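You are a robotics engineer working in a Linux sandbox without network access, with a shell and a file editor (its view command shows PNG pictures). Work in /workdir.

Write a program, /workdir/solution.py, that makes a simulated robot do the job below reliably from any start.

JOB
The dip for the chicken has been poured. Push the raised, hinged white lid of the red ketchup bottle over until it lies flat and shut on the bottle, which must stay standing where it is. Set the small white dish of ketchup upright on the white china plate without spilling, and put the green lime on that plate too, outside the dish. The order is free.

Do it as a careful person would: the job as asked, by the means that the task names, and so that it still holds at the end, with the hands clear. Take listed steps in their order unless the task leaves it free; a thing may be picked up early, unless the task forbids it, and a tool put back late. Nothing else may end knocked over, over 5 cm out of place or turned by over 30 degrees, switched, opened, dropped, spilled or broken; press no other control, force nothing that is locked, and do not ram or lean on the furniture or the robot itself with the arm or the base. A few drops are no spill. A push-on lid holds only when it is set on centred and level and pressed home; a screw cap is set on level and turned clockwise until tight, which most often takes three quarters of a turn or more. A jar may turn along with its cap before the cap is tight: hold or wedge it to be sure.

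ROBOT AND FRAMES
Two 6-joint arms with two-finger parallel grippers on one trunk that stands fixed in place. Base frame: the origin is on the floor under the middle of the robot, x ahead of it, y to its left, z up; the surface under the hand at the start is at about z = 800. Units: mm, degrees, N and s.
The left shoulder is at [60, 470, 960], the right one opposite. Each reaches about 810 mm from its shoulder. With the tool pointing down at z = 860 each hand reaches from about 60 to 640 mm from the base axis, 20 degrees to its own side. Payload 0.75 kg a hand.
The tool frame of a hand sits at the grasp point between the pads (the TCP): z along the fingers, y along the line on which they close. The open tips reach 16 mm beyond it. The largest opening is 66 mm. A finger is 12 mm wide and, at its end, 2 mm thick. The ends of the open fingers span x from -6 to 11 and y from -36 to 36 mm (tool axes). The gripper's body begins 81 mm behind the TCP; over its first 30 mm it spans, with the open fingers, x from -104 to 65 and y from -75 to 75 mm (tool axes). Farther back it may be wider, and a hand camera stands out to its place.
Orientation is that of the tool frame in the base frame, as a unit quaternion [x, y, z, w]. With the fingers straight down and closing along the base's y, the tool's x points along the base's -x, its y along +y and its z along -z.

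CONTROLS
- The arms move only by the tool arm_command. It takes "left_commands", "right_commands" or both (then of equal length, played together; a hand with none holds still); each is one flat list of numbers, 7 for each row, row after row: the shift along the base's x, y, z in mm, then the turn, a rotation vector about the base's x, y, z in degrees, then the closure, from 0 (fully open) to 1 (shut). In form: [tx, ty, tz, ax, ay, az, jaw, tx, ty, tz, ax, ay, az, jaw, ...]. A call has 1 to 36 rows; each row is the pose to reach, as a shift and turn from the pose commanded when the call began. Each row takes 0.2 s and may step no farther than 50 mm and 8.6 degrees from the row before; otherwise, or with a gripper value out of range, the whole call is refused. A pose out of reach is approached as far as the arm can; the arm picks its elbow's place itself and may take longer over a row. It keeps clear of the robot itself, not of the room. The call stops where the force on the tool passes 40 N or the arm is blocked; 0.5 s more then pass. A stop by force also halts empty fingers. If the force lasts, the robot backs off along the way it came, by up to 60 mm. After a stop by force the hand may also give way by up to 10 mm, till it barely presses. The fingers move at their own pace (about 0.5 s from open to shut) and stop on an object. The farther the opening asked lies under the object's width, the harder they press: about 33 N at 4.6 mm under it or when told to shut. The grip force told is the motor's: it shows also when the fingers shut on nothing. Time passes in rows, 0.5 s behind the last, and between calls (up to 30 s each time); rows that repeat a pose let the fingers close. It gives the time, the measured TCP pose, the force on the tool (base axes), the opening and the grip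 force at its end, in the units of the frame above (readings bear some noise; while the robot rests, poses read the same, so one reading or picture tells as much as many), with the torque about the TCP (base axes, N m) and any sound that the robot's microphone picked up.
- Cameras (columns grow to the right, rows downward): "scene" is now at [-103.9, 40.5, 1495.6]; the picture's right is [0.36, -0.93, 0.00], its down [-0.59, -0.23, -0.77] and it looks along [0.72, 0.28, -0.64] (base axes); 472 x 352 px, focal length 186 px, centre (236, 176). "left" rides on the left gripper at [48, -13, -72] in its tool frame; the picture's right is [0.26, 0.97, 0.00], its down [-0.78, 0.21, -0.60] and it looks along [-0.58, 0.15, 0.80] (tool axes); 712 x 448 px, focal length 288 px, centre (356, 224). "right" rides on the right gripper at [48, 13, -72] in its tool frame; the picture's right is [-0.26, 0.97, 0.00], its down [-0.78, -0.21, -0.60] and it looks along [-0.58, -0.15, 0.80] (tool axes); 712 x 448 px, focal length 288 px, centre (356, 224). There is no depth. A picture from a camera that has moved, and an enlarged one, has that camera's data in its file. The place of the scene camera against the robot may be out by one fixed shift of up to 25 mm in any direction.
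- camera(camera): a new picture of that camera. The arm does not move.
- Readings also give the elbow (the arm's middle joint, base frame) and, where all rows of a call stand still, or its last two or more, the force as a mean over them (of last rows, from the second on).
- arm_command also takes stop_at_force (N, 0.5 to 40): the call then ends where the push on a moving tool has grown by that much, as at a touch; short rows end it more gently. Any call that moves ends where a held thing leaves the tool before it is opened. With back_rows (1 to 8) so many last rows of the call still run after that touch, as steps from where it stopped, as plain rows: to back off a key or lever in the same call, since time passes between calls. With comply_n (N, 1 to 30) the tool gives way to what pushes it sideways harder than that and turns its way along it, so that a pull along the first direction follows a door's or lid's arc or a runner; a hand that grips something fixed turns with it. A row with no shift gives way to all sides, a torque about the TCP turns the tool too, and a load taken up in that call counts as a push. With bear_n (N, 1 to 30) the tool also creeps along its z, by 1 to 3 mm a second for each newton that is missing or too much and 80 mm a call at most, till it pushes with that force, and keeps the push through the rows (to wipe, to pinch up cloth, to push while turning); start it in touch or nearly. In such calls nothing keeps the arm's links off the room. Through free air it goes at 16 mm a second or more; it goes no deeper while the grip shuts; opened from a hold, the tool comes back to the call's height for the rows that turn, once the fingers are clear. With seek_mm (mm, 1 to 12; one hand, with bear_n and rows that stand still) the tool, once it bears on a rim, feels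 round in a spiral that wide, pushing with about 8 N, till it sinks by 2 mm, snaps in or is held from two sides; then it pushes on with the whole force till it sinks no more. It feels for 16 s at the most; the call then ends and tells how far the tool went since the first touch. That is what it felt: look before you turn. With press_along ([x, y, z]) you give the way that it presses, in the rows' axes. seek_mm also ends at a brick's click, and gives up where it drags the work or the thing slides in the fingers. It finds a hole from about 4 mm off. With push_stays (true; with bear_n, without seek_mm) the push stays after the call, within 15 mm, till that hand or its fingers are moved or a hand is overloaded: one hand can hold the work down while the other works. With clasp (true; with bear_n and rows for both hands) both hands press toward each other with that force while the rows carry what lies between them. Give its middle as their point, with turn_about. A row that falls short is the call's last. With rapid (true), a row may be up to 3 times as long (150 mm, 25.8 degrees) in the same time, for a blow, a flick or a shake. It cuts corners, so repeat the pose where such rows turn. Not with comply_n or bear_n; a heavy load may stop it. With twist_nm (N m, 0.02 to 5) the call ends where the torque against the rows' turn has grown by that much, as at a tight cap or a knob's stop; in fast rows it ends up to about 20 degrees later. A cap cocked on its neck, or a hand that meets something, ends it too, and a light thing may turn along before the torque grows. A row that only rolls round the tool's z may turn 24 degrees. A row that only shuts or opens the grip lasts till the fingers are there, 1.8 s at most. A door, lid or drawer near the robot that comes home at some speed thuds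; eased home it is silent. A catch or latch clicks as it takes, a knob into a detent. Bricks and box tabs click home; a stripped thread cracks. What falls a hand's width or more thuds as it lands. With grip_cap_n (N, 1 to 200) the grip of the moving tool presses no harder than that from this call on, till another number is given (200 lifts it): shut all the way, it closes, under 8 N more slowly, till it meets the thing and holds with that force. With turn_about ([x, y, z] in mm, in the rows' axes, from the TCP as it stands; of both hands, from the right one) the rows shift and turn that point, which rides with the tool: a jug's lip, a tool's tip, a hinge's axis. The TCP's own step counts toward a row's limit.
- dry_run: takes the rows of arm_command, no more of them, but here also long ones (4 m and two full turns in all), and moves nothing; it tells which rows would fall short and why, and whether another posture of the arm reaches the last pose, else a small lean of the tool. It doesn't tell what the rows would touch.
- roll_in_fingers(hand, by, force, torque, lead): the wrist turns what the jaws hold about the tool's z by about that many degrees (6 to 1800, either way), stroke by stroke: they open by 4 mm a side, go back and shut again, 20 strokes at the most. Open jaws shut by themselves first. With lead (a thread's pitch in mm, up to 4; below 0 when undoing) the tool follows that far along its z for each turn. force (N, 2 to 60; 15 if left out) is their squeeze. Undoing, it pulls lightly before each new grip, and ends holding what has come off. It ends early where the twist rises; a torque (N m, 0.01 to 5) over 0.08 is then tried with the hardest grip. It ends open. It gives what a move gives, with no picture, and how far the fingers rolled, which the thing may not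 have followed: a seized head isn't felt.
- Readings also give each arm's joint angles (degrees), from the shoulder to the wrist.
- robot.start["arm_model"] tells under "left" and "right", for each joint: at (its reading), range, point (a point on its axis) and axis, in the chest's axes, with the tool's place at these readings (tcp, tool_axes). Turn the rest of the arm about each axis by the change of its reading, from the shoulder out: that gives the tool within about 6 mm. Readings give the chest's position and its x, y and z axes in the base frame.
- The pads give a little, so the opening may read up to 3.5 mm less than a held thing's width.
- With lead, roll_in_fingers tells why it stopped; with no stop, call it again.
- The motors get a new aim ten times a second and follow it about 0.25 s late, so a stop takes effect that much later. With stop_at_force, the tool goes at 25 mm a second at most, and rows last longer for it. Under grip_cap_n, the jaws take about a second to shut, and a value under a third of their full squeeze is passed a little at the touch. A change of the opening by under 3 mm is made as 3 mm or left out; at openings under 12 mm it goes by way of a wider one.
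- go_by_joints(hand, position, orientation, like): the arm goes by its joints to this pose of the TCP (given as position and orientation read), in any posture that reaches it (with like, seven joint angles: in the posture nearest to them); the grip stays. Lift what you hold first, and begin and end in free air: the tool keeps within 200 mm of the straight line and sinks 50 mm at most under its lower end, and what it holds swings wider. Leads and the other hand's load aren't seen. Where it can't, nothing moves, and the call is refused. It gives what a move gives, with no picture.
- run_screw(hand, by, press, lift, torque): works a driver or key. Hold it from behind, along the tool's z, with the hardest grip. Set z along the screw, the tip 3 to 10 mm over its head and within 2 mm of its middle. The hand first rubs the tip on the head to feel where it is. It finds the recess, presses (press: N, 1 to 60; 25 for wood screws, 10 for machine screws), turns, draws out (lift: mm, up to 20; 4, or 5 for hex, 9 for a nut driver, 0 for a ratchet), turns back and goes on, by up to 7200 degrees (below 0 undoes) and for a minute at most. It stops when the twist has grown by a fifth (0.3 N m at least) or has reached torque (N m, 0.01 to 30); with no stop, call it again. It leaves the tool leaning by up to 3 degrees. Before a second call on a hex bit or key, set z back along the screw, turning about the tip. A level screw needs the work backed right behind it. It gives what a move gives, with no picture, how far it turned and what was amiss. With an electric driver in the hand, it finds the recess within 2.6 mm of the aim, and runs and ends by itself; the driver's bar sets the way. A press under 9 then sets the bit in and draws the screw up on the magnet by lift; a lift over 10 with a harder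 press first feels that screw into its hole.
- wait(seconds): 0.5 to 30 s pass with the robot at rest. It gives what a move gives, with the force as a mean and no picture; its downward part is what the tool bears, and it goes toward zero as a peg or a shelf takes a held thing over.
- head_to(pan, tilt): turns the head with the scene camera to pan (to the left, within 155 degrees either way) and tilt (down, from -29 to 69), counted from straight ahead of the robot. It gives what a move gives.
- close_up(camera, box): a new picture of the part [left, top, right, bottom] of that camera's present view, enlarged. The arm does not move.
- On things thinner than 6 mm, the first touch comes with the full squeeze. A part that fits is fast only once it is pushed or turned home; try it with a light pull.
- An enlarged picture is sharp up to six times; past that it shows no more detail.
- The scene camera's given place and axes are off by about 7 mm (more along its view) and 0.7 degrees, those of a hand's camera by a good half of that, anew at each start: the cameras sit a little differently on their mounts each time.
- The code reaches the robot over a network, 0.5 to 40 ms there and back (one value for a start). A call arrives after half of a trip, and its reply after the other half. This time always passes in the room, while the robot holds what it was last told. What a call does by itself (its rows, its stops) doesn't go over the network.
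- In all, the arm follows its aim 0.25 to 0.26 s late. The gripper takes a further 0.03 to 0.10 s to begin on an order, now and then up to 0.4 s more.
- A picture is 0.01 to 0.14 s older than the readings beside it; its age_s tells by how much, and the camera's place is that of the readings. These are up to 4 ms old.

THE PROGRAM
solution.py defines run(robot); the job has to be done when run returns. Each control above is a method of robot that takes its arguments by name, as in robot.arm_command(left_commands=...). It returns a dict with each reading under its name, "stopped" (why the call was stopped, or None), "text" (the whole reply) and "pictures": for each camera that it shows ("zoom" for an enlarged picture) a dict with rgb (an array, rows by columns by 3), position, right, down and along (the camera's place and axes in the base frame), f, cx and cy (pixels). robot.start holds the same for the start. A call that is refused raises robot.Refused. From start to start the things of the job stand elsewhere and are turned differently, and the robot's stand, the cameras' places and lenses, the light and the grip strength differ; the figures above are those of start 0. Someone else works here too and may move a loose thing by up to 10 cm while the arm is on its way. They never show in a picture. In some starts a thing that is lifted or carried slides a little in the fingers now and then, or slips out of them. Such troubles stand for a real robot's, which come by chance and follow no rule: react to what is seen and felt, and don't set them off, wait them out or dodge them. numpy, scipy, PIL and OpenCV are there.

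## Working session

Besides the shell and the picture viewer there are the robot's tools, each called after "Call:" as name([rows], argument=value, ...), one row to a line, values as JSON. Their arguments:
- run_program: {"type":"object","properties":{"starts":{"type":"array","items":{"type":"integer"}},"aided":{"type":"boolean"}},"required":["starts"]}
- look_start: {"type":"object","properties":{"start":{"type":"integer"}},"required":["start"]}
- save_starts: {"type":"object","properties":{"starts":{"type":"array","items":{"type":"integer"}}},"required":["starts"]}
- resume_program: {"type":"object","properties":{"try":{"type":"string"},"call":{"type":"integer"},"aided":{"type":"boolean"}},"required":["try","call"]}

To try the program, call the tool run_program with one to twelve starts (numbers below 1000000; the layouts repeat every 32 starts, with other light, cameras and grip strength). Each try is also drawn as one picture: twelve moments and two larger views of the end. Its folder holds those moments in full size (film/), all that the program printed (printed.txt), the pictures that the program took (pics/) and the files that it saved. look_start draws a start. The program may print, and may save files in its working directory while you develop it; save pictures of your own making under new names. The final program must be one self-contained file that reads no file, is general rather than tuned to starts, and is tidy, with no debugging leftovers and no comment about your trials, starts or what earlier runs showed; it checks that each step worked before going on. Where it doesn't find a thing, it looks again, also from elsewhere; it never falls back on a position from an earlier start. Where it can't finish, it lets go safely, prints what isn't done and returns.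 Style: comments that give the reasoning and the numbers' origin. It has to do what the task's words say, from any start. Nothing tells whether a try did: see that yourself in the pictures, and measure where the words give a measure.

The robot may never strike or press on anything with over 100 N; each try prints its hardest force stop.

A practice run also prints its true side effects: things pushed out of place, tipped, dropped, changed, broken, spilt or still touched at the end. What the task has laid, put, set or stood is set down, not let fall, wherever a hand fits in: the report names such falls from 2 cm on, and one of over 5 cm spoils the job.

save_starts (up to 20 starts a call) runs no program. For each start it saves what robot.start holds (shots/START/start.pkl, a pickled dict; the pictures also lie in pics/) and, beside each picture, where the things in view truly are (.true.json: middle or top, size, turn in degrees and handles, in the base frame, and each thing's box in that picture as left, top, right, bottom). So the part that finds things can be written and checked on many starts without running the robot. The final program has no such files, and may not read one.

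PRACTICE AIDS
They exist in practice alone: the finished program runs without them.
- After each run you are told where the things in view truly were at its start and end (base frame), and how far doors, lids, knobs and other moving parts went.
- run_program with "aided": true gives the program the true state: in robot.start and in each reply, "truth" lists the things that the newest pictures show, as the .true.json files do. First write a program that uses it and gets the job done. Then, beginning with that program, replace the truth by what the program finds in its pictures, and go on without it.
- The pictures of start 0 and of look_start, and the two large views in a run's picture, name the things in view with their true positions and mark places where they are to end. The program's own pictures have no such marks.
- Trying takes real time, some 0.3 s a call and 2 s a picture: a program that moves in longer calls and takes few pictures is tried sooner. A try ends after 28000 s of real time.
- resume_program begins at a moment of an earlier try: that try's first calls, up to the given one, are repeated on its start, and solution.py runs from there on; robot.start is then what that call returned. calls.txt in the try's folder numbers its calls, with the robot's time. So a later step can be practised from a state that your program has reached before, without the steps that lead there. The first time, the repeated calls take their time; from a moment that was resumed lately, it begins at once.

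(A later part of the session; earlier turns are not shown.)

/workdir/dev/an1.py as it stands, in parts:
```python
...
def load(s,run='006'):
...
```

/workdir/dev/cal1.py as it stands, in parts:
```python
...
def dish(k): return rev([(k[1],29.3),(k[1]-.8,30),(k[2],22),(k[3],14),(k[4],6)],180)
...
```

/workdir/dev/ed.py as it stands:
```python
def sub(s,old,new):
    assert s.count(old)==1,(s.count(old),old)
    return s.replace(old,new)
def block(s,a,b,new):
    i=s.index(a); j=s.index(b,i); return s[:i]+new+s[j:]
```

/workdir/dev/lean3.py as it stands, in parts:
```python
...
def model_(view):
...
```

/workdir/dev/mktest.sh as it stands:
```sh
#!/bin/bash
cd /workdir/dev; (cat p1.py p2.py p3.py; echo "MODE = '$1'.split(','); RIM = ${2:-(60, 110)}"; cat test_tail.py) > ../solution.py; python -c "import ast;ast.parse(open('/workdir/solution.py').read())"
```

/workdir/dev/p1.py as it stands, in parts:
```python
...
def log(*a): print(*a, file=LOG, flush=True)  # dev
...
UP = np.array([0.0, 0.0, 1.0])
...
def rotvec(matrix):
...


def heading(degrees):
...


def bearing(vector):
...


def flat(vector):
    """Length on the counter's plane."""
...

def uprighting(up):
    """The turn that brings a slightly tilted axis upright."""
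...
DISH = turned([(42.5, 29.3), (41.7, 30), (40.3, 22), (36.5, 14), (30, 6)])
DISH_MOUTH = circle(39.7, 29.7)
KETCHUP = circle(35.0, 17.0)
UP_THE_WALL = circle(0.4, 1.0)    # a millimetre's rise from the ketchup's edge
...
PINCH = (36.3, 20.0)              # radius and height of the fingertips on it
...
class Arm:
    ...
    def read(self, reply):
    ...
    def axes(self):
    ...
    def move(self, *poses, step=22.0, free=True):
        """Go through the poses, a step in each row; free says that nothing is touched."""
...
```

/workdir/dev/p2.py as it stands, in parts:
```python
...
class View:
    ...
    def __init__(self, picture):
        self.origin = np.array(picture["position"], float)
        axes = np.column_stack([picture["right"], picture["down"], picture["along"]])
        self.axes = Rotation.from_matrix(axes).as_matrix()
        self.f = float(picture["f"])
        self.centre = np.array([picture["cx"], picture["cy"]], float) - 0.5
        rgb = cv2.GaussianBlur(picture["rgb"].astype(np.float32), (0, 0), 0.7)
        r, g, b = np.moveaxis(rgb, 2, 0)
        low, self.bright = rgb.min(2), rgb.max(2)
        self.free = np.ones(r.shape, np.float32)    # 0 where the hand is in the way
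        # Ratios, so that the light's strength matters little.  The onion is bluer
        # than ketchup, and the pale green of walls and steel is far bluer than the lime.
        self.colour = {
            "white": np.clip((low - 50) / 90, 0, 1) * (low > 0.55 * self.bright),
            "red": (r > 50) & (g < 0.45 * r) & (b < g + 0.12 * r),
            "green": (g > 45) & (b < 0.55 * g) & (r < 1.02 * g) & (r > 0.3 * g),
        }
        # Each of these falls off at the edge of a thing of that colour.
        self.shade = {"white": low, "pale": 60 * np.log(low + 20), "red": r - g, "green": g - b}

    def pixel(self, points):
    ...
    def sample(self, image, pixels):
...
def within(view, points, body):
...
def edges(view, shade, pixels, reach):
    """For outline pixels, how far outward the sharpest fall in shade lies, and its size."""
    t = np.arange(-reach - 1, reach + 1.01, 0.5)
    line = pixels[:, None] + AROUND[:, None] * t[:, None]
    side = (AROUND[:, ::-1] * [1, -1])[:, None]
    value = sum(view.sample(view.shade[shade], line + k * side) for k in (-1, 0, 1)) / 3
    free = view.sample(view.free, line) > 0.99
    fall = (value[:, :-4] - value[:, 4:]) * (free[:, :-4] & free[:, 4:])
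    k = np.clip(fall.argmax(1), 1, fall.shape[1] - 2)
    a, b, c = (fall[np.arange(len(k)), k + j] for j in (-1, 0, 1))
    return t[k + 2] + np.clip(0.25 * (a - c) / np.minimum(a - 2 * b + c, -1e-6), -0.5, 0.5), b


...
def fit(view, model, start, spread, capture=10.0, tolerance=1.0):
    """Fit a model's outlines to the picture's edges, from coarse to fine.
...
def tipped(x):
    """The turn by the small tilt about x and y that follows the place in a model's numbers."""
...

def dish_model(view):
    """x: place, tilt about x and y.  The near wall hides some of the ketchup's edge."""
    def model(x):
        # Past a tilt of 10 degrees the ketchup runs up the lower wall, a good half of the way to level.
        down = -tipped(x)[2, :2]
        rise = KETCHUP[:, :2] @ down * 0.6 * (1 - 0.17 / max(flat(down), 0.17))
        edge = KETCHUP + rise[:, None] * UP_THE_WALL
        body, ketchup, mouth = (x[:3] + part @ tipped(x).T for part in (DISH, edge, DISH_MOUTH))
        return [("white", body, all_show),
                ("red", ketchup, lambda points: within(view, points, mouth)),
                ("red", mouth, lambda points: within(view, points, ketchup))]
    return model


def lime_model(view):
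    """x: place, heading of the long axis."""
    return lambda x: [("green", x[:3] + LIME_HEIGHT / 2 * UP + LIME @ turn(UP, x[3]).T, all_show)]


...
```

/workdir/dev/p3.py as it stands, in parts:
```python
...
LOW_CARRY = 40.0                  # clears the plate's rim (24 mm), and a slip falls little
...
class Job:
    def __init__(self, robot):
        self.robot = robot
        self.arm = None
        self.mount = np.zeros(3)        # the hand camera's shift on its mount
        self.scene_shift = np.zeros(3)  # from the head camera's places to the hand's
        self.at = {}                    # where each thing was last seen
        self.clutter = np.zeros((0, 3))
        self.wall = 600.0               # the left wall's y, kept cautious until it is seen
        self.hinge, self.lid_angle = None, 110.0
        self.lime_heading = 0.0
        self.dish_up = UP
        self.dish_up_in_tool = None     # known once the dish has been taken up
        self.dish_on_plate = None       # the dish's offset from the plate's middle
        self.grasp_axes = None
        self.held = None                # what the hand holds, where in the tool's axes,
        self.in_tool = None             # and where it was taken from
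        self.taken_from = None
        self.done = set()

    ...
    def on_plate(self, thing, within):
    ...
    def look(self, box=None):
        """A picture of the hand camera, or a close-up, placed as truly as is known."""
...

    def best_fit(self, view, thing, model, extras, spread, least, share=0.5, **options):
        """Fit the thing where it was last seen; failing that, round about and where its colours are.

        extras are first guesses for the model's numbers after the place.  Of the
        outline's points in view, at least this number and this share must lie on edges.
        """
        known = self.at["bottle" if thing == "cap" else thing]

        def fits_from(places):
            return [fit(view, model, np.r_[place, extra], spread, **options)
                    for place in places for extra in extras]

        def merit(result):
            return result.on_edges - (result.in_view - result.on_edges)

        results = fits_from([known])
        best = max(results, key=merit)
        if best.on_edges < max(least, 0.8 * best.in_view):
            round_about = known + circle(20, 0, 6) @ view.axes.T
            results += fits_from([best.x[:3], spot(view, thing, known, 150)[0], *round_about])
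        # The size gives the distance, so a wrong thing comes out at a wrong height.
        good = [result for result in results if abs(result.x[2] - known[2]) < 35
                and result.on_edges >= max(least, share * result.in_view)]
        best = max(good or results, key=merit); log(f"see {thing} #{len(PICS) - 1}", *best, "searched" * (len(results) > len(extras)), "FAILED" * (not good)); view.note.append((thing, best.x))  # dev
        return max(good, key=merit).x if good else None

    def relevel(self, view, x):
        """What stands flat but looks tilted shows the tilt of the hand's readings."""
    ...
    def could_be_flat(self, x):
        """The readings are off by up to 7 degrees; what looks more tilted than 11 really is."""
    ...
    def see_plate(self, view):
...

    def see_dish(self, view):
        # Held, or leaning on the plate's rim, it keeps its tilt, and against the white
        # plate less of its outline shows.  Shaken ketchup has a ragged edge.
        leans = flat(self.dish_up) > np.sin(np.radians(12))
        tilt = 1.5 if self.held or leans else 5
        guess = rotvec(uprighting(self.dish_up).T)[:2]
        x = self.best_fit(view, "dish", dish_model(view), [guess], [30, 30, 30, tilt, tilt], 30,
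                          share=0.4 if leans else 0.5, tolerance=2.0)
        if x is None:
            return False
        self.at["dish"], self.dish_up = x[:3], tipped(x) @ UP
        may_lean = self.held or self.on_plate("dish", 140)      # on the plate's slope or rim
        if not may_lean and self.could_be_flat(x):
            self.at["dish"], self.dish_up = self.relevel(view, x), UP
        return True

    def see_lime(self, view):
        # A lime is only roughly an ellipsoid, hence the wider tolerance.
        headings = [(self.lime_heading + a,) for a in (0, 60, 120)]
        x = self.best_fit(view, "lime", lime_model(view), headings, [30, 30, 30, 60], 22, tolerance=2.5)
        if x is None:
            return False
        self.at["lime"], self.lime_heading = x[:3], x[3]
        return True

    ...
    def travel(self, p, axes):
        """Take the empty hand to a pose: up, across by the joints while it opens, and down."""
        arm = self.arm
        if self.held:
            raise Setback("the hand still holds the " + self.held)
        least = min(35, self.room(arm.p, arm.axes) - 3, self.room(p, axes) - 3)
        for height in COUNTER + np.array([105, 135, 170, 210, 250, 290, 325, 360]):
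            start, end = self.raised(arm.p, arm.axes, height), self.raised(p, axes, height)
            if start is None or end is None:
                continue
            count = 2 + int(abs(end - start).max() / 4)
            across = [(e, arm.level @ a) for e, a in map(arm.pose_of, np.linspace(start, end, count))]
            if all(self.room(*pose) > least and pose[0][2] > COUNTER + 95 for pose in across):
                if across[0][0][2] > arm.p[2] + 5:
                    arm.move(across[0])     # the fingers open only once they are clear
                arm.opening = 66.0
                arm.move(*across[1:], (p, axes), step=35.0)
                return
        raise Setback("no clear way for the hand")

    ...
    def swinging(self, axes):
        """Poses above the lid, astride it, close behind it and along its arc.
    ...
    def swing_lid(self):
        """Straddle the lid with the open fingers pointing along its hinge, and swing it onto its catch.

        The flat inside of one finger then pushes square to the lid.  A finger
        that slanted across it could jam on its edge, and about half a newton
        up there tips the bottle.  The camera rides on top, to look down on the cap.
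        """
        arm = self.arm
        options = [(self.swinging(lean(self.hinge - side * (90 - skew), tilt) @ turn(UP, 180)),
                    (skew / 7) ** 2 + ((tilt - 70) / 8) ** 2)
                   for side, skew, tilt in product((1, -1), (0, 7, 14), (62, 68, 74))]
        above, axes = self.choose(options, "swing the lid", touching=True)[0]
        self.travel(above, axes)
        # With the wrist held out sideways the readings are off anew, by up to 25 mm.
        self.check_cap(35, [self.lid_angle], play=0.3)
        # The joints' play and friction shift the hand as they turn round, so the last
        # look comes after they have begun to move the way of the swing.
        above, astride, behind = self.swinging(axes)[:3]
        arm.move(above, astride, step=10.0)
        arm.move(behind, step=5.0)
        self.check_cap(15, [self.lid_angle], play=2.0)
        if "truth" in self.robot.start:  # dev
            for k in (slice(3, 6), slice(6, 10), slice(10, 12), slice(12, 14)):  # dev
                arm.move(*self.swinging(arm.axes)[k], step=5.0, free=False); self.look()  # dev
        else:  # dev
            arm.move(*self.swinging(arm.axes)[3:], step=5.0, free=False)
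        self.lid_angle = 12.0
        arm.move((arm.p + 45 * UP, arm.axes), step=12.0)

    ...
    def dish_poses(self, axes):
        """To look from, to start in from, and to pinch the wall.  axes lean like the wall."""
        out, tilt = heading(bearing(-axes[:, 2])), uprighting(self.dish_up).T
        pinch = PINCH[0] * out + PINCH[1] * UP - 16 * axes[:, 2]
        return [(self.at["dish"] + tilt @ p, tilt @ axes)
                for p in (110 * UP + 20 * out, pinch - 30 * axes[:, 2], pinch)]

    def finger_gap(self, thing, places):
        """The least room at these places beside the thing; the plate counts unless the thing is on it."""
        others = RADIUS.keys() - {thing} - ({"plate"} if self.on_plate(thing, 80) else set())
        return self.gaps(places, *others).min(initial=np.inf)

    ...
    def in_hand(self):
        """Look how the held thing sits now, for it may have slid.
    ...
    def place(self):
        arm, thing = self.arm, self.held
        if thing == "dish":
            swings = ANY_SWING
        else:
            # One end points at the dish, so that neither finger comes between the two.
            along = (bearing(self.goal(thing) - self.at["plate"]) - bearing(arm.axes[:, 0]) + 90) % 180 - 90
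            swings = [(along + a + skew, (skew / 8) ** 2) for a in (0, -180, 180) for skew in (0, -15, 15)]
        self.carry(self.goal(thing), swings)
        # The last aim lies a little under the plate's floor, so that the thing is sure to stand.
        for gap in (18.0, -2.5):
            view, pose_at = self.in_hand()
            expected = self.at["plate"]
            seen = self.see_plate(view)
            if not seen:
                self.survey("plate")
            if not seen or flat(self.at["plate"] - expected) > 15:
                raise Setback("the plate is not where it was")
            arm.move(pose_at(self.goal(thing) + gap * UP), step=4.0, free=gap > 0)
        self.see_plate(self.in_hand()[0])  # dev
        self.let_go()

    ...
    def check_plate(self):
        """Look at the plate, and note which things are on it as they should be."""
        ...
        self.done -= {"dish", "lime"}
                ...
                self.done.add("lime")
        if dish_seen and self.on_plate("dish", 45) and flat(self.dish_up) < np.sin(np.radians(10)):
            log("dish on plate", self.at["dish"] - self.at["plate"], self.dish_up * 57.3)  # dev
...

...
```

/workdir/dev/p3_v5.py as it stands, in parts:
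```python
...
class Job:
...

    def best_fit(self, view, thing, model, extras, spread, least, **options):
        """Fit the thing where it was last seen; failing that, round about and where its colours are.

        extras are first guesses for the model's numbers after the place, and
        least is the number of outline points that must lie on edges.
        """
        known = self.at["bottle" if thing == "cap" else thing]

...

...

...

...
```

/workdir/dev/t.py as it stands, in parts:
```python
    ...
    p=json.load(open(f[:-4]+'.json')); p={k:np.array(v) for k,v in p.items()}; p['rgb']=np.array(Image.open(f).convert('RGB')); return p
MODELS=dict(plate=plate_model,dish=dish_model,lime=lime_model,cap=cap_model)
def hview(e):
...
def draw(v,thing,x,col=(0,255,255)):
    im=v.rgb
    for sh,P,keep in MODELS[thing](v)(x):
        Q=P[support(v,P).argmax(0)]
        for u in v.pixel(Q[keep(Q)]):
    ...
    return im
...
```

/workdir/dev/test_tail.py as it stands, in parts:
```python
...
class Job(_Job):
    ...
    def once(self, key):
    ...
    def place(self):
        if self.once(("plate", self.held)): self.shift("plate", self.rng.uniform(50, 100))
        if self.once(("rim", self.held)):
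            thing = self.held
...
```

View /tmp/m.png

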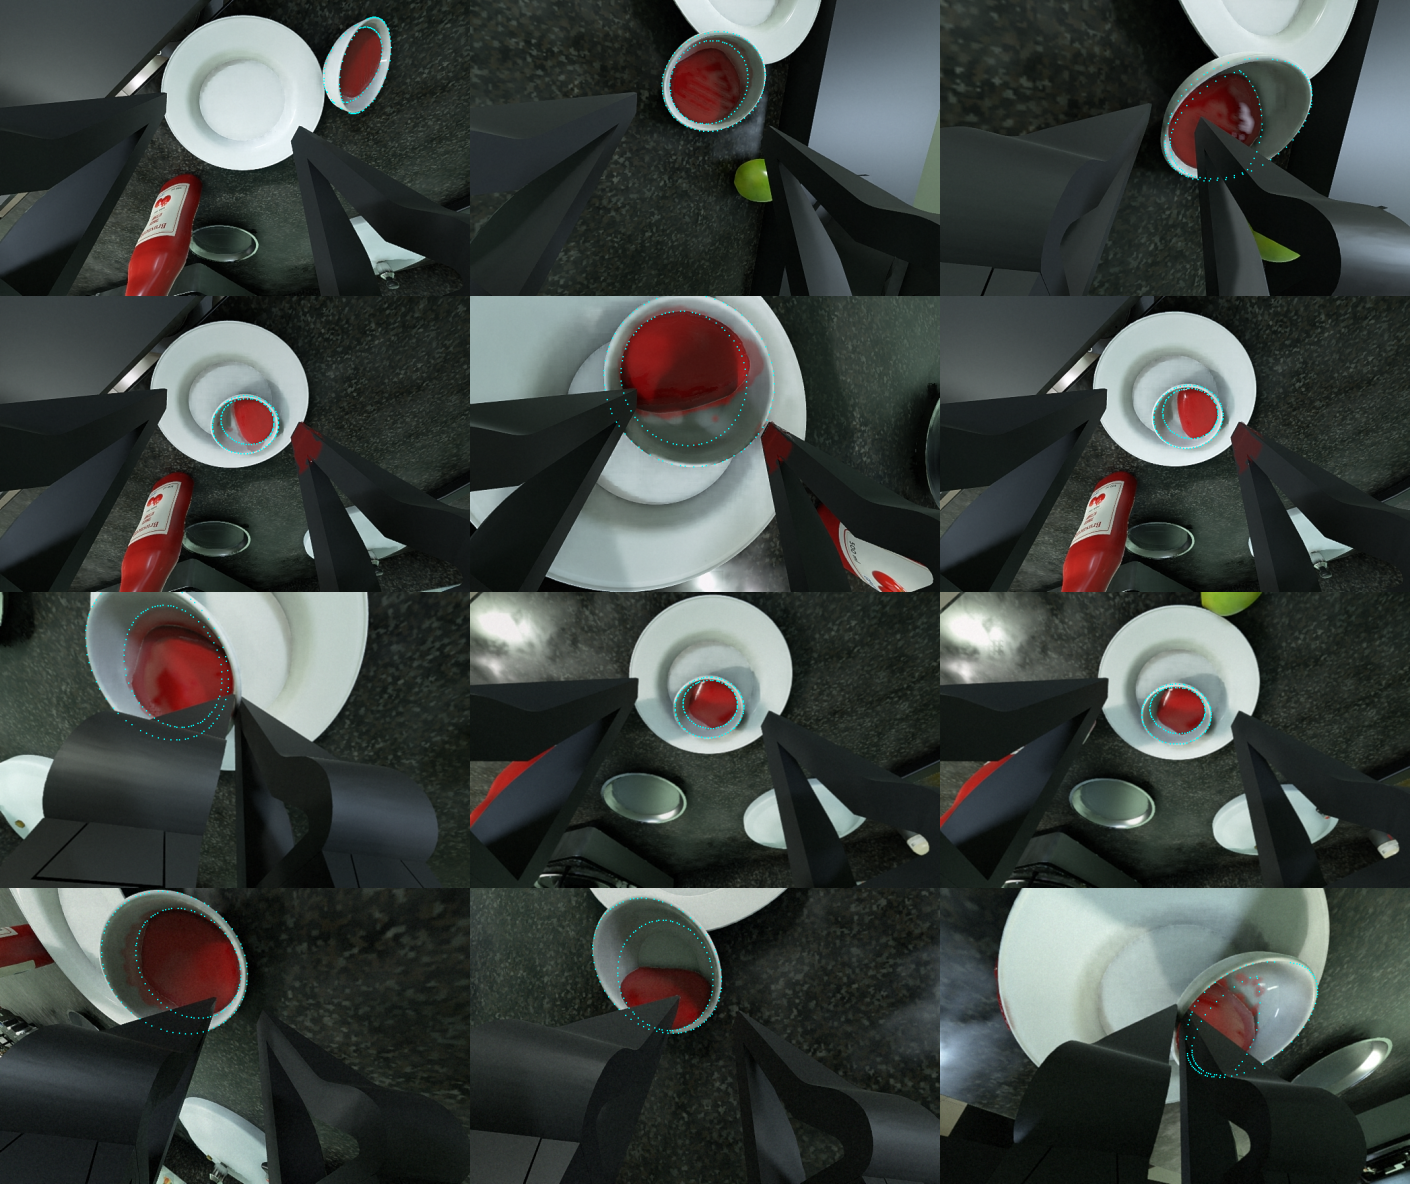

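```bash
cd /workdir/dev; cat > lean4.py <<'EOF'
from lean3 import *
import re
out=[]
for d in sorted(glob.glob('../runs/021_*')):
    D=pickle.load(open(d+'/log.pkl','rb'))
    old={int(m[0]):(int(m[1]),int(m[2])) for m in re.findall(r'see dish #(\d+) \[[^\]]*\] (\d+) (\d+)',open(d+'/log.txt').read())}
    for i,e in enumerate(D['pics']):
        for th,x in e['fits']:
            if th!='dish': continue
            v=hview(e); held=e['w']<6
            if i not in old: continue
            ts=1.5 if held else 5
            x0=np.r_[x[:3]+np.random.normal(0,3,3),x[3:5] if held else (0,0),0,0]
            if not held and e['w']>60 and x[2]>803: pass
            r=fit(v,model_(v),x0,[30,30,30,ts,ts,.1,.1],tolerance=2.0)
            out.append((held,*(r.x[:5]-x[:5]),old[i][0]/old[i][1],r[1]/r[2]))
O=np.array(out,float)
for h in (0,1):
    S=O[O[:,0]==h]; print(h,len(S),'rms',np.sqrt((S[:,1:6]**2).mean(0)),'max',abs(S[:,1:6]).max(0),'share old/new mean',(100*S[:,6:].mean(0)),'min',100*S[:,6:].min(0))
EOF
python lean4.py
```

```text
0 79 rms [3.  2.4 2.9 1.6 0.8] max [14.9 13.5  9.2  7.1  3.7] share old/new mean [95.  91.8] min [65.4 56.4]
1 50 rms [0.5 0.6 0.7 0.7 0.9] max [1.9 2.7 2.9 3.2 3.9] share old/new mean [86.1 86.2] min [51.2 56.1]
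```

```bash
cd /workdir/dev; python - <<'EOF'
from ed import sub, block
s = open('p2.py').read()
s = block(s, '''def dish_model(view):''', '''def lime_model''', '''def dish_model(view, shade):
    """x: place, tilt about x and y, the ketchup's slope along x and y.

    The near wall hides some of the ketchup's edge.
    """
    def model(x):
        edge = KETCHUP + (KETCHUP[:, :2] @ np.radians(x[5:]))[:, None] * UP_THE_WALL
        body, ketchup, mouth = (x[:3] + part @ tipped(x).T for part in (DISH, edge, DISH_MOUTH))
        return [(shade, body, all_show),
                ("red", ketchup, lambda points: within(view, points, mouth)),
                ("red", mouth, lambda points: within(view, points, ketchup))]
    return model


''')
s = sub(s, '''        self.shade = {"white": low, "pale": 60 * np.log(low + 20), "red": r - g, "green": g - b}
''', '''        self.shade = {"white": low, "china": low, "pale": 60 * np.log(low + 20),
                      "red": r - g, "green": g - b}
''')
s = sub(s, '''    k = np.clip(fall.argmax(1), 1, fall.shape[1] - 2)
''', '''    if shade == "china":    # on the plate the dish may be the darker one, so a rise counts too
        not_ketchup = view.sample(view.shade["red"], line)[:, :-4] < 15
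        fall = np.maximum(fall, -fall * not_ketchup)
    k = np.clip(fall.argmax(1), 1, fall.shape[1] - 2)
''')
open('p2.py', 'w').write(s)
s = open('p3.py').read()
s = sub(s, ''' least, share=0.5, **options):''', ''' least, **options):''')
s = sub(s, '''        extras are first guesses for the model's numbers after the place.  Of the
        outline's points in view, at least this number and this share must lie on edges.
''', '''        extras are first guesses for the model's numbers after the place, and
        least is the number of outline points that must lie on edges.
''')
s = sub(s, '''        good = [result for result in results if abs(result.x[2] - known[2]) < 35
                and result.on_edges >= max(least, share * result.in_view)]
''', '''        good = [result for result in results
                if merit(result) >= 0 and result.on_edges >= least and abs(result.x[2] - known[2]) < 35]
''')
s = block(s, '''    def see_dish(self, view):''', '''    def see_lime''', '''    def dish_leans(self):
        """On the plate's slope alone it tilts by 7 degrees at most."""
        return flat(self.dish_up) > np.sin(np.radians(10))

    def see_dish(self, view):
        # In the fingers, or propped on the plate's rim, it keeps the tilt that it was seen to have.
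        tilt = 1.5 if self.held or self.dish_leans() else 5
        # Once it has leaned, the ketchup stays heaped to one side and the rim must tell the more.
        shade, slope = ("china", 10) if self.ketchup_heaped else ("white", 0.05)
        guess = np.r_[rotvec(uprighting(self.dish_up).T)[:2], 0, 0]
        spread = [30, 30, 30, tilt, tilt, slope, slope]
        # Ketchup that has been shaken has a ragged edge, hence the wider tolerance.
        x = self.best_fit(view, "dish", dish_model(view, shade), [guess], spread, 30, tolerance=2.0)
        if x is None:
            return False
        self.at["dish"], self.dish_up = x[:3], tipped(x) @ UP
        if not self.held:
            if not self.on_plate("dish", 140) and self.could_be_flat(x):    # clear of the rim
                self.at["dish"], self.dish_up = self.relevel(view, x), UP
            self.ketchup_heaped |= self.dish_leans()
        return True

''')
s = sub(s, '''        self.dish_up = UP
        self.dish_up_in_tool = None     # known once the dish has been taken up
''', '''        self.dish_up = UP               # the dish's axis, and the same in the tool's axes
        self.dish_up_in_tool = None
        self.ketchup_heaped = False
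''')
s = sub(s, '''and flat(self.dish_up) < np.sin(np.radians(10)):''', '''and not self.dish_leans():''')
s = block(s, '''        """To look from, to start in from, and to pinch the wall.''', '''    def finger_gap''', '''        """To look from, to start in from, to pinch the wall, and to hold the dish level.

        axes lean like the wall of a level dish.
        """
        out, tilt = heading(bearing(-axes[:, 2])), uprighting(self.dish_up).T
        pinch = PINCH[0] * out + PINCH[1] * UP - 16 * axes[:, 2]
        poses = [(tilt @ p, tilt @ axes) for p in (110 * UP + 20 * out, pinch - 30 * axes[:, 2], pinch)]
        return [(self.at["dish"] + p, a) for p, a in poses + [(pinch + LOW_CARRY * UP, axes)]]

''')
open('p3.py', 'w').write(s)
s = open('test_tail.py').read()
s = sub(s, '''if self.once(("rim", self.held)):''', '''if self.held == "dish" and self.once(("rim", self.held)):''')
open('test_tail.py', 'w').write(s)
s = open('t.py').read()
s = sub(s, "dish=dish_model", "dish=lambda v:dish_model(v,'white')")
s = sub(s, "    im=v.rgb\n", "    im=v.rgb\n    if thing=='dish' and len(x)==5: x=np.r_[x,0,0]\n")
open('t.py', 'w').write(s)
EOF
./mktest.sh rim "(100, 122)"
```

```text
(no output)
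```

Call:
run_program(starts=[27,9,3,18,29])

```text
start 27: the program ran to its end; ended at 163 s after 106 calls; force stops 0; side effects: none; picture: runs/026_start27/film.png
truly, at the start (base frame, mm): tomato ketchup bottle flip lid middle [481.0, -82.0, 1014.0], turned to 110.0 degrees (shut 0.0, open 150.0); dip dish middle [533.0, 314.0, 815.0], turned -139.0 degrees; serving plate middle [475.0, 104.0, 812.0], turned 93.0 degrees; lime middle [324.0, 197.0, 823.0], turned 171.0 degrees; middle burner knob middle [617.0, -630.0, 858.0], turned to -0.0 degrees (shut 0.0, open 170.0); fried drumstick middle [665.0, -562.0, 936.0], turned -90.0 degrees; tomato ketchup bottle middle [450.0, -82.0, 898.0], turned -90.0 degrees
truly, at the end (base frame, mm): tomato ketchup bottle flip lid middle [450.0, -82.0, 1000.0], turned to -0.0 degrees (shut 0.0, open 150.0); dip dish middle [498.0, 105.0, 821.0], turned -134.0 degrees; serving plate middle [475.0, 104.0, 812.0], turned 93.0 degrees; lime middle [430.0, 101.0, 836.0], turned -176.0 degrees; garlic bulb middle [590.0, 413.0, 826.0], turned -90.0 degrees; middle burner knob middle [617.0, -630.0, 858.0], turned to -0.0 degrees (shut 0.0, open 170.0); fried drumstick middle [665.0, -562.0, 936.0], turned -90.0 degrees; onion middle [640.0, 488.0, 839.0], turned -90.0 degrees
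truly, parts that move: tomato ketchup bottle flip lid turns from 0 (shut) to 150 (open) degrees: 110 at the start, -0 to 110 on the way, -0 at the end; middle burner knob turns from 0 (shut) to 170 (open) degrees: -0 at the start, -0 to -0 on the way, -0 at the end; top left unit drawer slides from 0 (shut) to 595 (open) mm: 0 at the start, 0 to 0 on the way, 0 at the end; left burner knob turns from 0 (shut) to 170 (open) degrees: -0 at the start, -0 to -0 on the way, -0 at the end; second left unit drawer slides from 0 (shut) to 595 (open) mm: 0 at the start, 0 to 0 on the way, 0 at the end
serve: the dish has slipped out of the fingers

start 9: the program ran to its end; ended at 199 s after 123 calls; force stops 0; side effects: none; picture: runs/026_start9/film.png
truly, at the start (base frame, mm): tomato ketchup bottle flip lid middle [381.0, -15.0, 1014.0], turned to 110.0 degrees (shut 0.0, open 150.0); dip dish middle [331.0, 357.0, 815.0], turned 68.0 degrees; serving plate middle [284.0, 164.0, 812.0], turned -104.0 degrees; lime middle [233.0, 375.0, 823.0], turned -173.0 degrees; fried drumstick middle [565.0, -512.0, 936.0], turned -90.0 degrees; fried thigh middle [594.0, -445.0, 943.0], turned -90.0 degrees; skimmer middle [574.0, -255.0, 1054.0], turned 136.0 degrees; mesh colander middle [609.0, -502.0, 945.0], turned -90.0 degrees; middle burner knob middle [517.0, -580.0, 858.0], turned to -0.0 degrees (shut 0.0, open 170.0); left burner knob middle [525.0, -350.0, 858.0], turned to -0.0 degrees (shut 0.0, open 170.0); fried thigh middle [615.0, -561.0, 938.0], turned -90.0 degrees; long fried chicken piece middle [665.0, -336.0, 1072.0], turned -90.0 degrees; fried drumstick middle [631.0, -503.0, 938.0], turned -90.0 degrees; small fried chicken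 piece middle [642.0, -427.0, 944.0], turned -89.0 degrees; tomato ketchup bottle middle [350.0, -15.0, 898.0], turned -90.0 degrees; garlic bulb middle [490.0, 480.0, 826.0], turned -90.0 degrees
truly, at the end (base frame, mm): tomato ketchup bottle flip lid middle [350.0, -15.0, 1000.0], turned to -0.0 degrees (shut 0.0, open 150.0); dip dish middle [311.0, 173.0, 821.0], turned 47.0 degrees; serving plate middle [284.0, 164.0, 812.0], turned -104.0 degrees; lime middle [244.0, 155.0, 833.0], turned -161.0 degrees; garlic bulb middle [490.0, 480.0, 826.0], turned -90.0 degrees; fried drumstick middle [565.0, -512.0, 936.0], turned -90.0 degrees; fried thigh middle [594.0, -445.0, 943.0], turned -90.0 degrees; skimmer middle [574.0, -255.0, 1054.0], turned 136.0 degrees; mesh colander middle [609.0, -502.0, 945.0], turned -90.0 degrees; middle burner knob middle [517.0, -580.0, 858.0], turned to -0.0 degrees (shut 0.0, open 170.0); onion middle [540.0, 555.0, 839.0], turned -90.0 degrees; left burner knob middle [525.0, -350.0, 858.0], turned to -0.0 degrees (shut 0.0, open 170.0); fried thigh middle [615.0, -561.0, 938.0], turned -90.0 degrees; long fried chicken piece middle [665.0, -336.0, 1072.0], turned -90.0 degrees; fried drumstick middle [631.0, -503.0, 938.0], turned -90.0 degrees; small fried chicken piece middle [642.0, -427.0, 944.0], turned -89.0 degrees
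truly, parts that move: tomato ketchup bottle flip lid turns from 0 (shut) to 150 (open) degrees: 110 at the start, -0 to 110 on the way, -0 at the end; middle burner knob turns from 0 (shut) to 170 (open) degrees: -0 at the start, -0 to -0 on the way, -0 at the end; left burner knob turns from 0 (shut) to 170 (open) degrees: -0 at the start, -0 to -0 on the way, -0 at the end
serve: the dish has slipped out of the fingers
serve: the dish is not well on the plate

start 3: the program ran to its end; ended at 161 s after 101 calls; force stops 0; side effects: none; picture: runs/026_start3/film.png
truly, at the start (base frame, mm): tomato ketchup bottle flip lid middle [431.0, 49.0, 1014.0], turned to 110.0 degrees (shut 0.0, open 150.0); dip dish middle [444.0, 403.0, 815.0], turned -30.0 degrees; serving plate middle [429.0, 209.0, 812.0], turned -177.0 degrees; lime middle [263.0, 376.0, 823.0], turned 100.0 degrees; fried drumstick middle [615.0, -512.0, 936.0], turned -90.0 degrees; fried thigh middle [644.0, -445.0, 943.0], turned -90.0 degrees; skimmer middle [624.0, -255.0, 1054.0], turned 136.0 degrees; middle burner knob middle [567.0, -580.0, 858.0], turned to -0.0 degrees (shut 0.0, open 170.0); mesh colander middle [659.0, -502.0, 945.0], turned -90.0 degrees; tomato ketchup bottle middle [400.0, 49.0, 898.0], turned -90.0 degrees; left burner knob middle [575.0, -350.0, 858.0], turned to -0.0 degrees (shut 0.0, open 170.0); fried thigh middle [665.0, -561.0, 938.0], turned -90.0 degrees; fried drumstick middle [681.0, -503.0, 938.0], turned -90.0 degrees; long fried chicken piece middle [715.0, -336.0, 1072.0], turned -90.0 degrees; small fried chicken piece middle [692.0, -427.0, 944.0], turned -89.0 degrees
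truly, at the end (base frame, mm): tomato ketchup bottle flip lid middle [400.0, 49.0, 1000.0], turned to -0.0 degrees (shut 0.0, open 150.0); dip dish middle [461.0, 216.0, 823.0], turned 1.0 degrees; serving plate middle [429.0, 208.0, 812.0], turned -177.0 degrees; lime middle [394.0, 202.0, 830.0], turned -156.0 degrees; fried drumstick middle [615.0, -512.0, 936.0], turned -90.0 degrees; garlic bulb middle [540.0, 544.0, 826.0], turned -90.0 degrees; fried thigh middle [644.0, -445.0, 943.0], turned -90.0 degrees; skimmer middle [624.0, -255.0, 1054.0], turned 136.0 degrees; middle burner knob middle [567.0, -580.0, 858.0], turned to -0.0 degrees (shut 0.0, open 170.0); tomato ketchup bottle middle [400.0, 49.0, 898.0], turned -90.0 degrees; mesh colander middle [659.0, -502.0, 945.0], turned -90.0 degrees; left burner knob middle [575.0, -350.0, 858.0], turned to -0.0 degrees (shut 0.0, open 170.0); fried thigh middle [665.0, -561.0, 938.0], turned -90.0 degrees; fried drumstick middle [681.0, -503.0, 938.0], turned -90.0 degrees; long fried chicken piece middle [715.0, -336.0, 1072.0], turned -90.0 degrees; small fried chicken piece middle [692.0, -427.0, 944.0], turned -89.0 degrees
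truly, parts that move: tomato ketchup bottle flip lid turns from 0 (shut) to 150 (open) degrees: 110 at the start, -0 to 110 on the way, -0 at the end; middle burner knob turns from 0 (shut) to 170 (open) degrees: -0 at the start, -0 to -0 on the way, -0 at the end; left burner knob turns from 0 (shut) to 170 (open) degrees: -0 at the start, -0 to -0 on the way, -0 at the end; top left unit drawer slides from 0 (shut) to 595 (open) mm: 0 at the start, 0 to 0 on the way, 0 at the end; second left unit drawer slides from 0 (shut) to 595 (open) mm: 0 at the start, 0 to 0 on the way, 0 at the end
serve: the dish has slipped out of the fingers
serve: the plate is not where it was

start 18: the program ran to its end; ended at 167 s after 106 calls; force stops 0; side effects: none; picture: runs/026_start18/film.png
truly, at the start (base frame, mm): tomato ketchup bottle flip lid middle [481.0, -50.0, 1014.0], turned to 110.0 degrees (shut 0.0, open 150.0); dip dish middle [535.0, 345.0, 815.0], turned -118.0 degrees; serving plate middle [480.0, 130.0, 812.0], turned -90.0 degrees; lime middle [342.0, 292.0, 823.0], turned -89.0 degrees; tomato ketchup bottle middle [450.0, -50.0, 898.0], turned -90.0 degrees; fried drumstick middle [665.0, -562.0, 936.0], turned -90.0 degrees; skimmer middle [674.0, -305.0, 1054.0], turned 136.0 degrees; left burner knob middle [625.0, -400.0, 858.0], turned to -0.0 degrees (shut 0.0, open 170.0)
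truly, at the end (base frame, mm): tomato ketchup bottle flip lid middle [450.0, -50.0, 1000.0], turned to -0.0 degrees (shut 0.0, open 150.0); dip dish middle [505.0, 125.0, 821.0], turned -124.0 degrees; serving plate middle [479.0, 127.0, 812.0], turned -90.0 degrees; lime middle [434.0, 129.0, 838.0], turned -5.0 degrees; garlic bulb middle [590.0, 445.0, 826.0], turned -90.0 degrees; fried drumstick middle [665.0, -562.0, 936.0], turned -90.0 degrees; skimmer middle [674.0, -305.0, 1054.0], turned 136.0 degrees
truly, parts that move: tomato ketchup bottle flip lid turns from 0 (shut) to 150 (open) degrees: 110 at the start, -0 to 110 on the way, -0 at the end; left burner knob turns from 0 (shut) to 170 (open) degrees: -0 at the start, -0 to -0 on the way, -0 at the end; top left unit drawer slides from 0 (shut) to 595 (open) mm: 0 at the start, 0 to 0 on the way, 0 at the end; second left unit drawer slides from 0 (shut) to 595 (open) mm: 0 at the start, 0 to 0 on the way, 0 at the end; third left unit drawer slides from 0 (shut) to 595 (open) mm: 0 at the start, 0 to 0 on the way, 0 at the end
serve: the dish has slipped out of the fingers

start 29: the program ran to its end; ended at 166 s after 99 calls; force stops 0; side effects: none; picture: runs/026_start29/film.png
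truly, at the start (base frame, mm): tomato ketchup bottle flip lid middle [431.0, -54.0, 1014.0], turned to 110.0 degrees (shut 0.0, open 150.0); dip dish middle [411.0, 361.0, 815.0], turned -44.0 degrees; serving plate middle [430.0, 126.0, 812.0], turned -90.0 degrees; lime middle [270.0, 164.0, 823.0], turned -111.0 degrees; skimmer middle [624.0, -305.0, 1054.0], turned 136.0 degrees; fried drumstick middle [615.0, -562.0, 936.0], turned -90.0 degrees; fried thigh middle [644.0, -495.0, 943.0], turned -90.0 degrees; left burner knob middle [575.0, -400.0, 858.0], turned to -0.0 degrees (shut 0.0, open 170.0); tomato ketchup bottle middle [400.0, -54.0, 898.0], turned -90.0 degrees; mesh colander middle [659.0, -552.0, 945.0], turned -90.0 degrees; long fried chicken piece middle [715.0, -386.0, 1072.0], turned -90.0 degrees; middle burner knob middle [567.0, -630.0, 858.0], turned to -0.0 degrees (shut 0.0, open 170.0); small fried chicken piece middle [692.0, -477.0, 944.0], turned -89.0 degrees; fried drumstick middle [681.0, -553.0, 938.0], turned -90.0 degrees; fried thigh middle [665.0, -611.0, 938.0], turned -90.0 degrees
truly, at the end (base frame, mm): tomato ketchup bottle flip lid middle [400.0, -54.0, 1000.0], turned to -0.0 degrees (shut 0.0, open 150.0); dip dish middle [442.0, 123.0, 821.0], turned -76.0 degrees; serving plate middle [430.0, 125.0, 812.0], turned -90.0 degrees; lime middle [373.0, 137.0, 842.0], turned -11.0 degrees; garlic bulb middle [540.0, 441.0, 826.0], turned -90.0 degrees; skimmer middle [624.0, -305.0, 1054.0], turned 136.0 degrees; fried drumstick middle [615.0, -562.0, 936.0], turned -90.0 degrees; fried thigh middle [644.0, -495.0, 943.0], turned -90.0 degrees; onion middle [590.0, 516.0, 839.0], turned -90.0 degrees; left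 burner knob middle [575.0, -400.0, 858.0], turned to -0.0 degrees (shut 0.0, open 170.0); mesh colander middle [659.0, -552.0, 945.0], turned -90.0 degrees; long fried chicken piece middle [715.0, -386.0, 1072.0], turned -90.0 degrees; middle burner knob middle [567.0, -630.0, 858.0], turned to -0.0 degrees (shut 0.0, open 170.0); small fried chicken piece middle [692.0, -477.0, 944.0], turned -89.0 degrees; fried drumstick middle [681.0, -553.0, 938.0], turned -90.0 degrees
truly, parts that move: tomato ketchup bottle flip lid turns from 0 (shut) to 150 (open) degrees: 110 at the start, -0 to 110 on the way, -0 at the end; left burner knob turns from 0 (shut) to 170 (open) degrees: -0 at the start, -0 to -0 on the way, -0 at the end; middle burner knob turns from 0 (shut) to 170 (open) degrees: -0 at the start, -0 to -0 on the way, -0 at the end; top left unit drawer slides from 0 (shut) to 595 (open) mm: 0 at the start, 0 to 0 on the way, 0 at the end; second left unit drawer slides from 0 (shut) to 595 (open) mm: 0 at the start, 0 to 0 on the way, 0 at the end
serve: the dish has slipped out of the fingers
```

```bash
cd /workdir; for d in runs/026*; do echo == $d; sed -n '/INJECT drop/,$p' $d/log.txt | grep -E 'INJECT|SETBACK|see dish' | sed 's/  */ /g' | cut -c1-80 | head -11; done
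```

```text
== runs/026_start18
INJECT drop dish 121.64681038909214
see dish #14 [545.5 339.1 813.5 1.4 1.6 -0. 0. ] 72 80 
SETBACK serve the dish has slipped out of the fingers
see dish #15 [515.5 242.3 802.8 -14.5 3.3 -0. -0. ] 119 135 
see dish #16 [504.4 246.1 802. -11.4 2.1 -3.3 0.8] 139 142 
see dish #17 [505.9 242.5 802. -11.5 1.8 -4. -0.2] 106 115 
see dish #18 [506. 242.3 802.9 -11.7 2.5 -3.8 0.4] 83 114 searched 
see dish #19 [504.6 240.2 819.4 -10.3 3.9 -3.6 -3.8] 63 75 
see dish #20 [507.3 118.9 840.3 0.2 0.7 -2.8 1.7] 63 76 
see dish #21 [509.9 109.3 821.3 -0.6 -3.2 -4.1 1.9] 61 80 searched 
see dish #22 [495.6 115.7 811.3 -0.2 3.3 0.9 0.7] 68 79 
== runs/026_start27
INJECT drop dish 110.44802081244782
see dish #14 [536.2 317.5 809.7 0.8 0.2 0. 0. ] 72 80 
SETBACK serve the dish has slipped out of the fingers
see dish #15 [510.6 223.8 805.1 -13. 2.8 -0. 0. ] 108 137 searched 
see dish #16 [506.6 220.4 802.5 -12.8 1.1 -2.9 9. ] 123 144 
see dish #17 [507.4 220.9 802.5 -13.6 1.2 -3.7 10.4] 101 124 
see dish #18 [507.3 221.4 803.1 -13.6 1.8 -3. 10.8] 87 118 searched 
see dish #19 [503.8 227.9 818.9 -13.8 3. -6.1 12.8] 73 84 
see dish #20 [508. 95.1 833. -1.8 -1.9 -6.7 10.3] 64 85 searched 
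see dish #21 [507.5 98.6 820.5 -1.5 -2.2 -8. 11.3] 67 89 searched 
see dish #22 [488.2 104.3 815.9 2.6 5.4 -0.8 7.5] 60 83 searched 
== runs/026_start29
INJECT drop dish 111.67301097464883
see dish #14 [417.1 361.3 810.2 1.7 0.9 -0. 0. ] 76 76 
SETBACK serve the dish has slipped out of the fingers
see dish #15 [400.8 244. 815. -12.4 2.9 -0. 0. ] 79 83 searched 
see dish #16 [414.6 245.5 805.5 -12.5 -1.1 -2.5 2.8] 143 144 
see dish #17 [414.3 248.2 805.1 -12.9 -2.5 -5.5 4.7] 97 118 
see dish #18 [414.2 248.9 805.2 -12.8 -2.2 -7.4 5.2] 89 118 searched 
see dish #19 [412.5 248.3 821.1 -12.5 0.1 -7.2 5. ] 60 75 
see dish #20 [470. 113. 832.2 -2.8 -2.2 -6.2 5. ] 57 80 searched 
see dish #21 [455.8 111.5 821.5 -0.3 -3.6 -6.3 6.2] 61 81 searched 
see dish #22 [437.3 120.2 815.5 2.3 3.6 2.1 4.3] 58 75 searched 
== runs/026_start3
INJECT drop dish 118.5492012482234
see dish #14 [438.3 411.6 811.4 -0.6 1.4 0. 0. ] 73 79 
SETBACK serve the dish has slipped out of the fingers
see dish #15 [430.5 346.9 808.2 -10.1 -0.6 -0. 0. ] 120 138 searched 
see dish #16 [443.5 330. 809.3 -11.9 -0.8 -1.9 5.3] 114 144 searched 
see dish #17 [441.4 325.8 809.6 -13.8 0.4 5.9 7.3] 77 99 searched 
see dish #18 [439.1 325.8 807.4 -12.7 3.5 9.8 8.7] 76 102 searched 
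see dish #19 [434.7 320.1 814.4 -12.2 0.1 9.6 9.4] 49 71 searched 
see dish #20 [449.4 212.3 833. -0.7 -2.6 9.7 9.5] 46 72 searched 
SETBACK serve the plate is not where it was
see dish #21 [451.8 213.4 836.2 -0.3 -4.8 8.8 9.6] 45 70 searched 
== runs/026_start9
INJECT drop dish 115.62379261361947
see dish #14 [329.4 356. 809.9 0.6 0.5 -0. -0. ] 78 78 
SETBACK serve the dish has slipped out of the fingers
see dish #15 [316. 268.9 812.7 -34.6 9.5 0. 0. ] 96 123 searched 
see dish #16 [300.5 276.8 811. -36.2 14.2 3.3 10.4] 110 144 searched 
see dish #17 [300.9 279. 811. -37.1 13.9 4.5 10.3] 82 116 searched 
see dish #18 [302.7 279.6 811.4 -37.4 12.6 6.1 7.6] 72 116 searched 
see dish #19 [307.7 280.9 828. -38.1 9.4 4.9 16.2] 37 72 searched 
see dish #20 [292.2 178. 830.1 2.3 1.7 22.4 13.9] 43 63 searched 
see dish #21 [309.2 178.1 829.5 -1.7 -3.4 23.1 14.8] 35 55 searched 
see dish #22 [317.4 177. 813.6 -3.8 -0.9 22.6 20.8] 38 57 searched 
```

```bash
cd /workdir/dev; for i in 1 2 3; do cp p$i.py p${i}_v6.py; done; python - <<'EOF'
from ed import sub
s = open('p3.py').read()
s = sub(s, '''        if "truth" in self.robot.start:  # dev
            for k in (slice(3, 6), slice(6, 10), slice(10, 12), slice(12, 14)):  # dev
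                arm.move(*self.swinging(arm.axes)[k], step=5.0, free=False); self.look()  # dev
        else:  # dev
            arm.move(''', '''        arm.move(''')
s = sub(s, '''        self.see_plate(self.in_hand()[0])  # dev
''', '')
open('p3.py', 'w').write(s)
EOF
cat > mkfinal.sh <<'EOF'
#!/bin/bash
cd /workdir/dev; cat p1.py p2.py p3.py | grep -v '# dev$' > ../solution.py; python -c "import ast;ast.parse(open('/workdir/solution.py').read())"
EOF
chmod +x mkfinal.sh; ./mkfinal.sh; cd ..; wc -l solution.py; awk 'length>104{print FILENAME": "FNR": "length}' solution.py; grep -nE 'log\(|truth|pickle|open\(|DATA|PICS|dev' solution.py; python -m pyflakes solution.py 2>&1 | head -3
python - <<'EOF'
import ast,re,collections
src=open('/workdir/solution.py').read(); t=ast.parse(src)
words=collections.Counter(re.findall(r'[A-Za-z_]\w*',src))
for n in ast.walk(t):
    if isinstance(n,(ast.FunctionDef,ast.ClassDef)) and words[n.name]<2: print('unused def',n.name)
    if isinstance(n,ast.Name) and isinstance(n.ctx,ast.Store) and words[n.id]<2: print('unused',n.id,n.lineno)
    if isinstance(n,ast.Attribute) and isinstance(n.ctx,ast.Store) and words[n.attr]<2: print('unused attr',n.attr)
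for f in ast.walk(t):
    if isinstance(f,ast.FunctionDef):
        st={n.id for n in ast.walk(f) if isinstance(n,ast.Name) and isinstance(n.ctx,ast.Store)}|{a.arg for a in f.args.args}
        ld={n.id for n in ast.walk(f) if isinstance(n,ast.Name) and isinstance(n.ctx,ast.Load)}
        if st-ld-{'_','self'}: print(f.name,st-ld-{'_','self'})
EOF
sed -n 1,22p solution.py
```

```text
1212 solution.py
solution.py: 180: 106
solution.py: 211: 109
solution.py: 329: 105
solution.py: 573: 105
solution.py: 632: 105
solution.py: 719: 109
solution.py: 736: 109
solution.py: 812: 105
solution.py: 887: 106
solution.py: 896: 107
solution.py: 917: 106
solution.py: 954: 106
solution.py: 1115: 108
solution.py: 1131: 108
solution.py: 1132: 107
301:        self.shade = {"white": low, "china": low, "pale": 60 * np.log(low + 20),
python3.13: No module named pyflakes
unused def run
plate_model {'view'}
lime_model {'view'}
"""Shut the ketchup bottle's lid, then set the dip dish and the lime on the plate.

The left arm does all of it.  The head camera tells roughly where things are.
The arm's readings are some millimetres and degrees off, so every approach is
measured again with the hand camera, against the fingertips that it also sees.
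Units are mm, degrees and N; a thing's place is the middle of its underside.
"""
from collections import namedtuple
from itertools import product

import cv2
import numpy as np
from scipy import ndimage
from scipy.optimize import least_squares
from scipy.spatial.transform import Rotation

UP = np.array([0.0, 0.0, 1.0])
COUNTER = 800.0


class Setback(Exception):
    """A step did not work; it may after a fresh look."""
```

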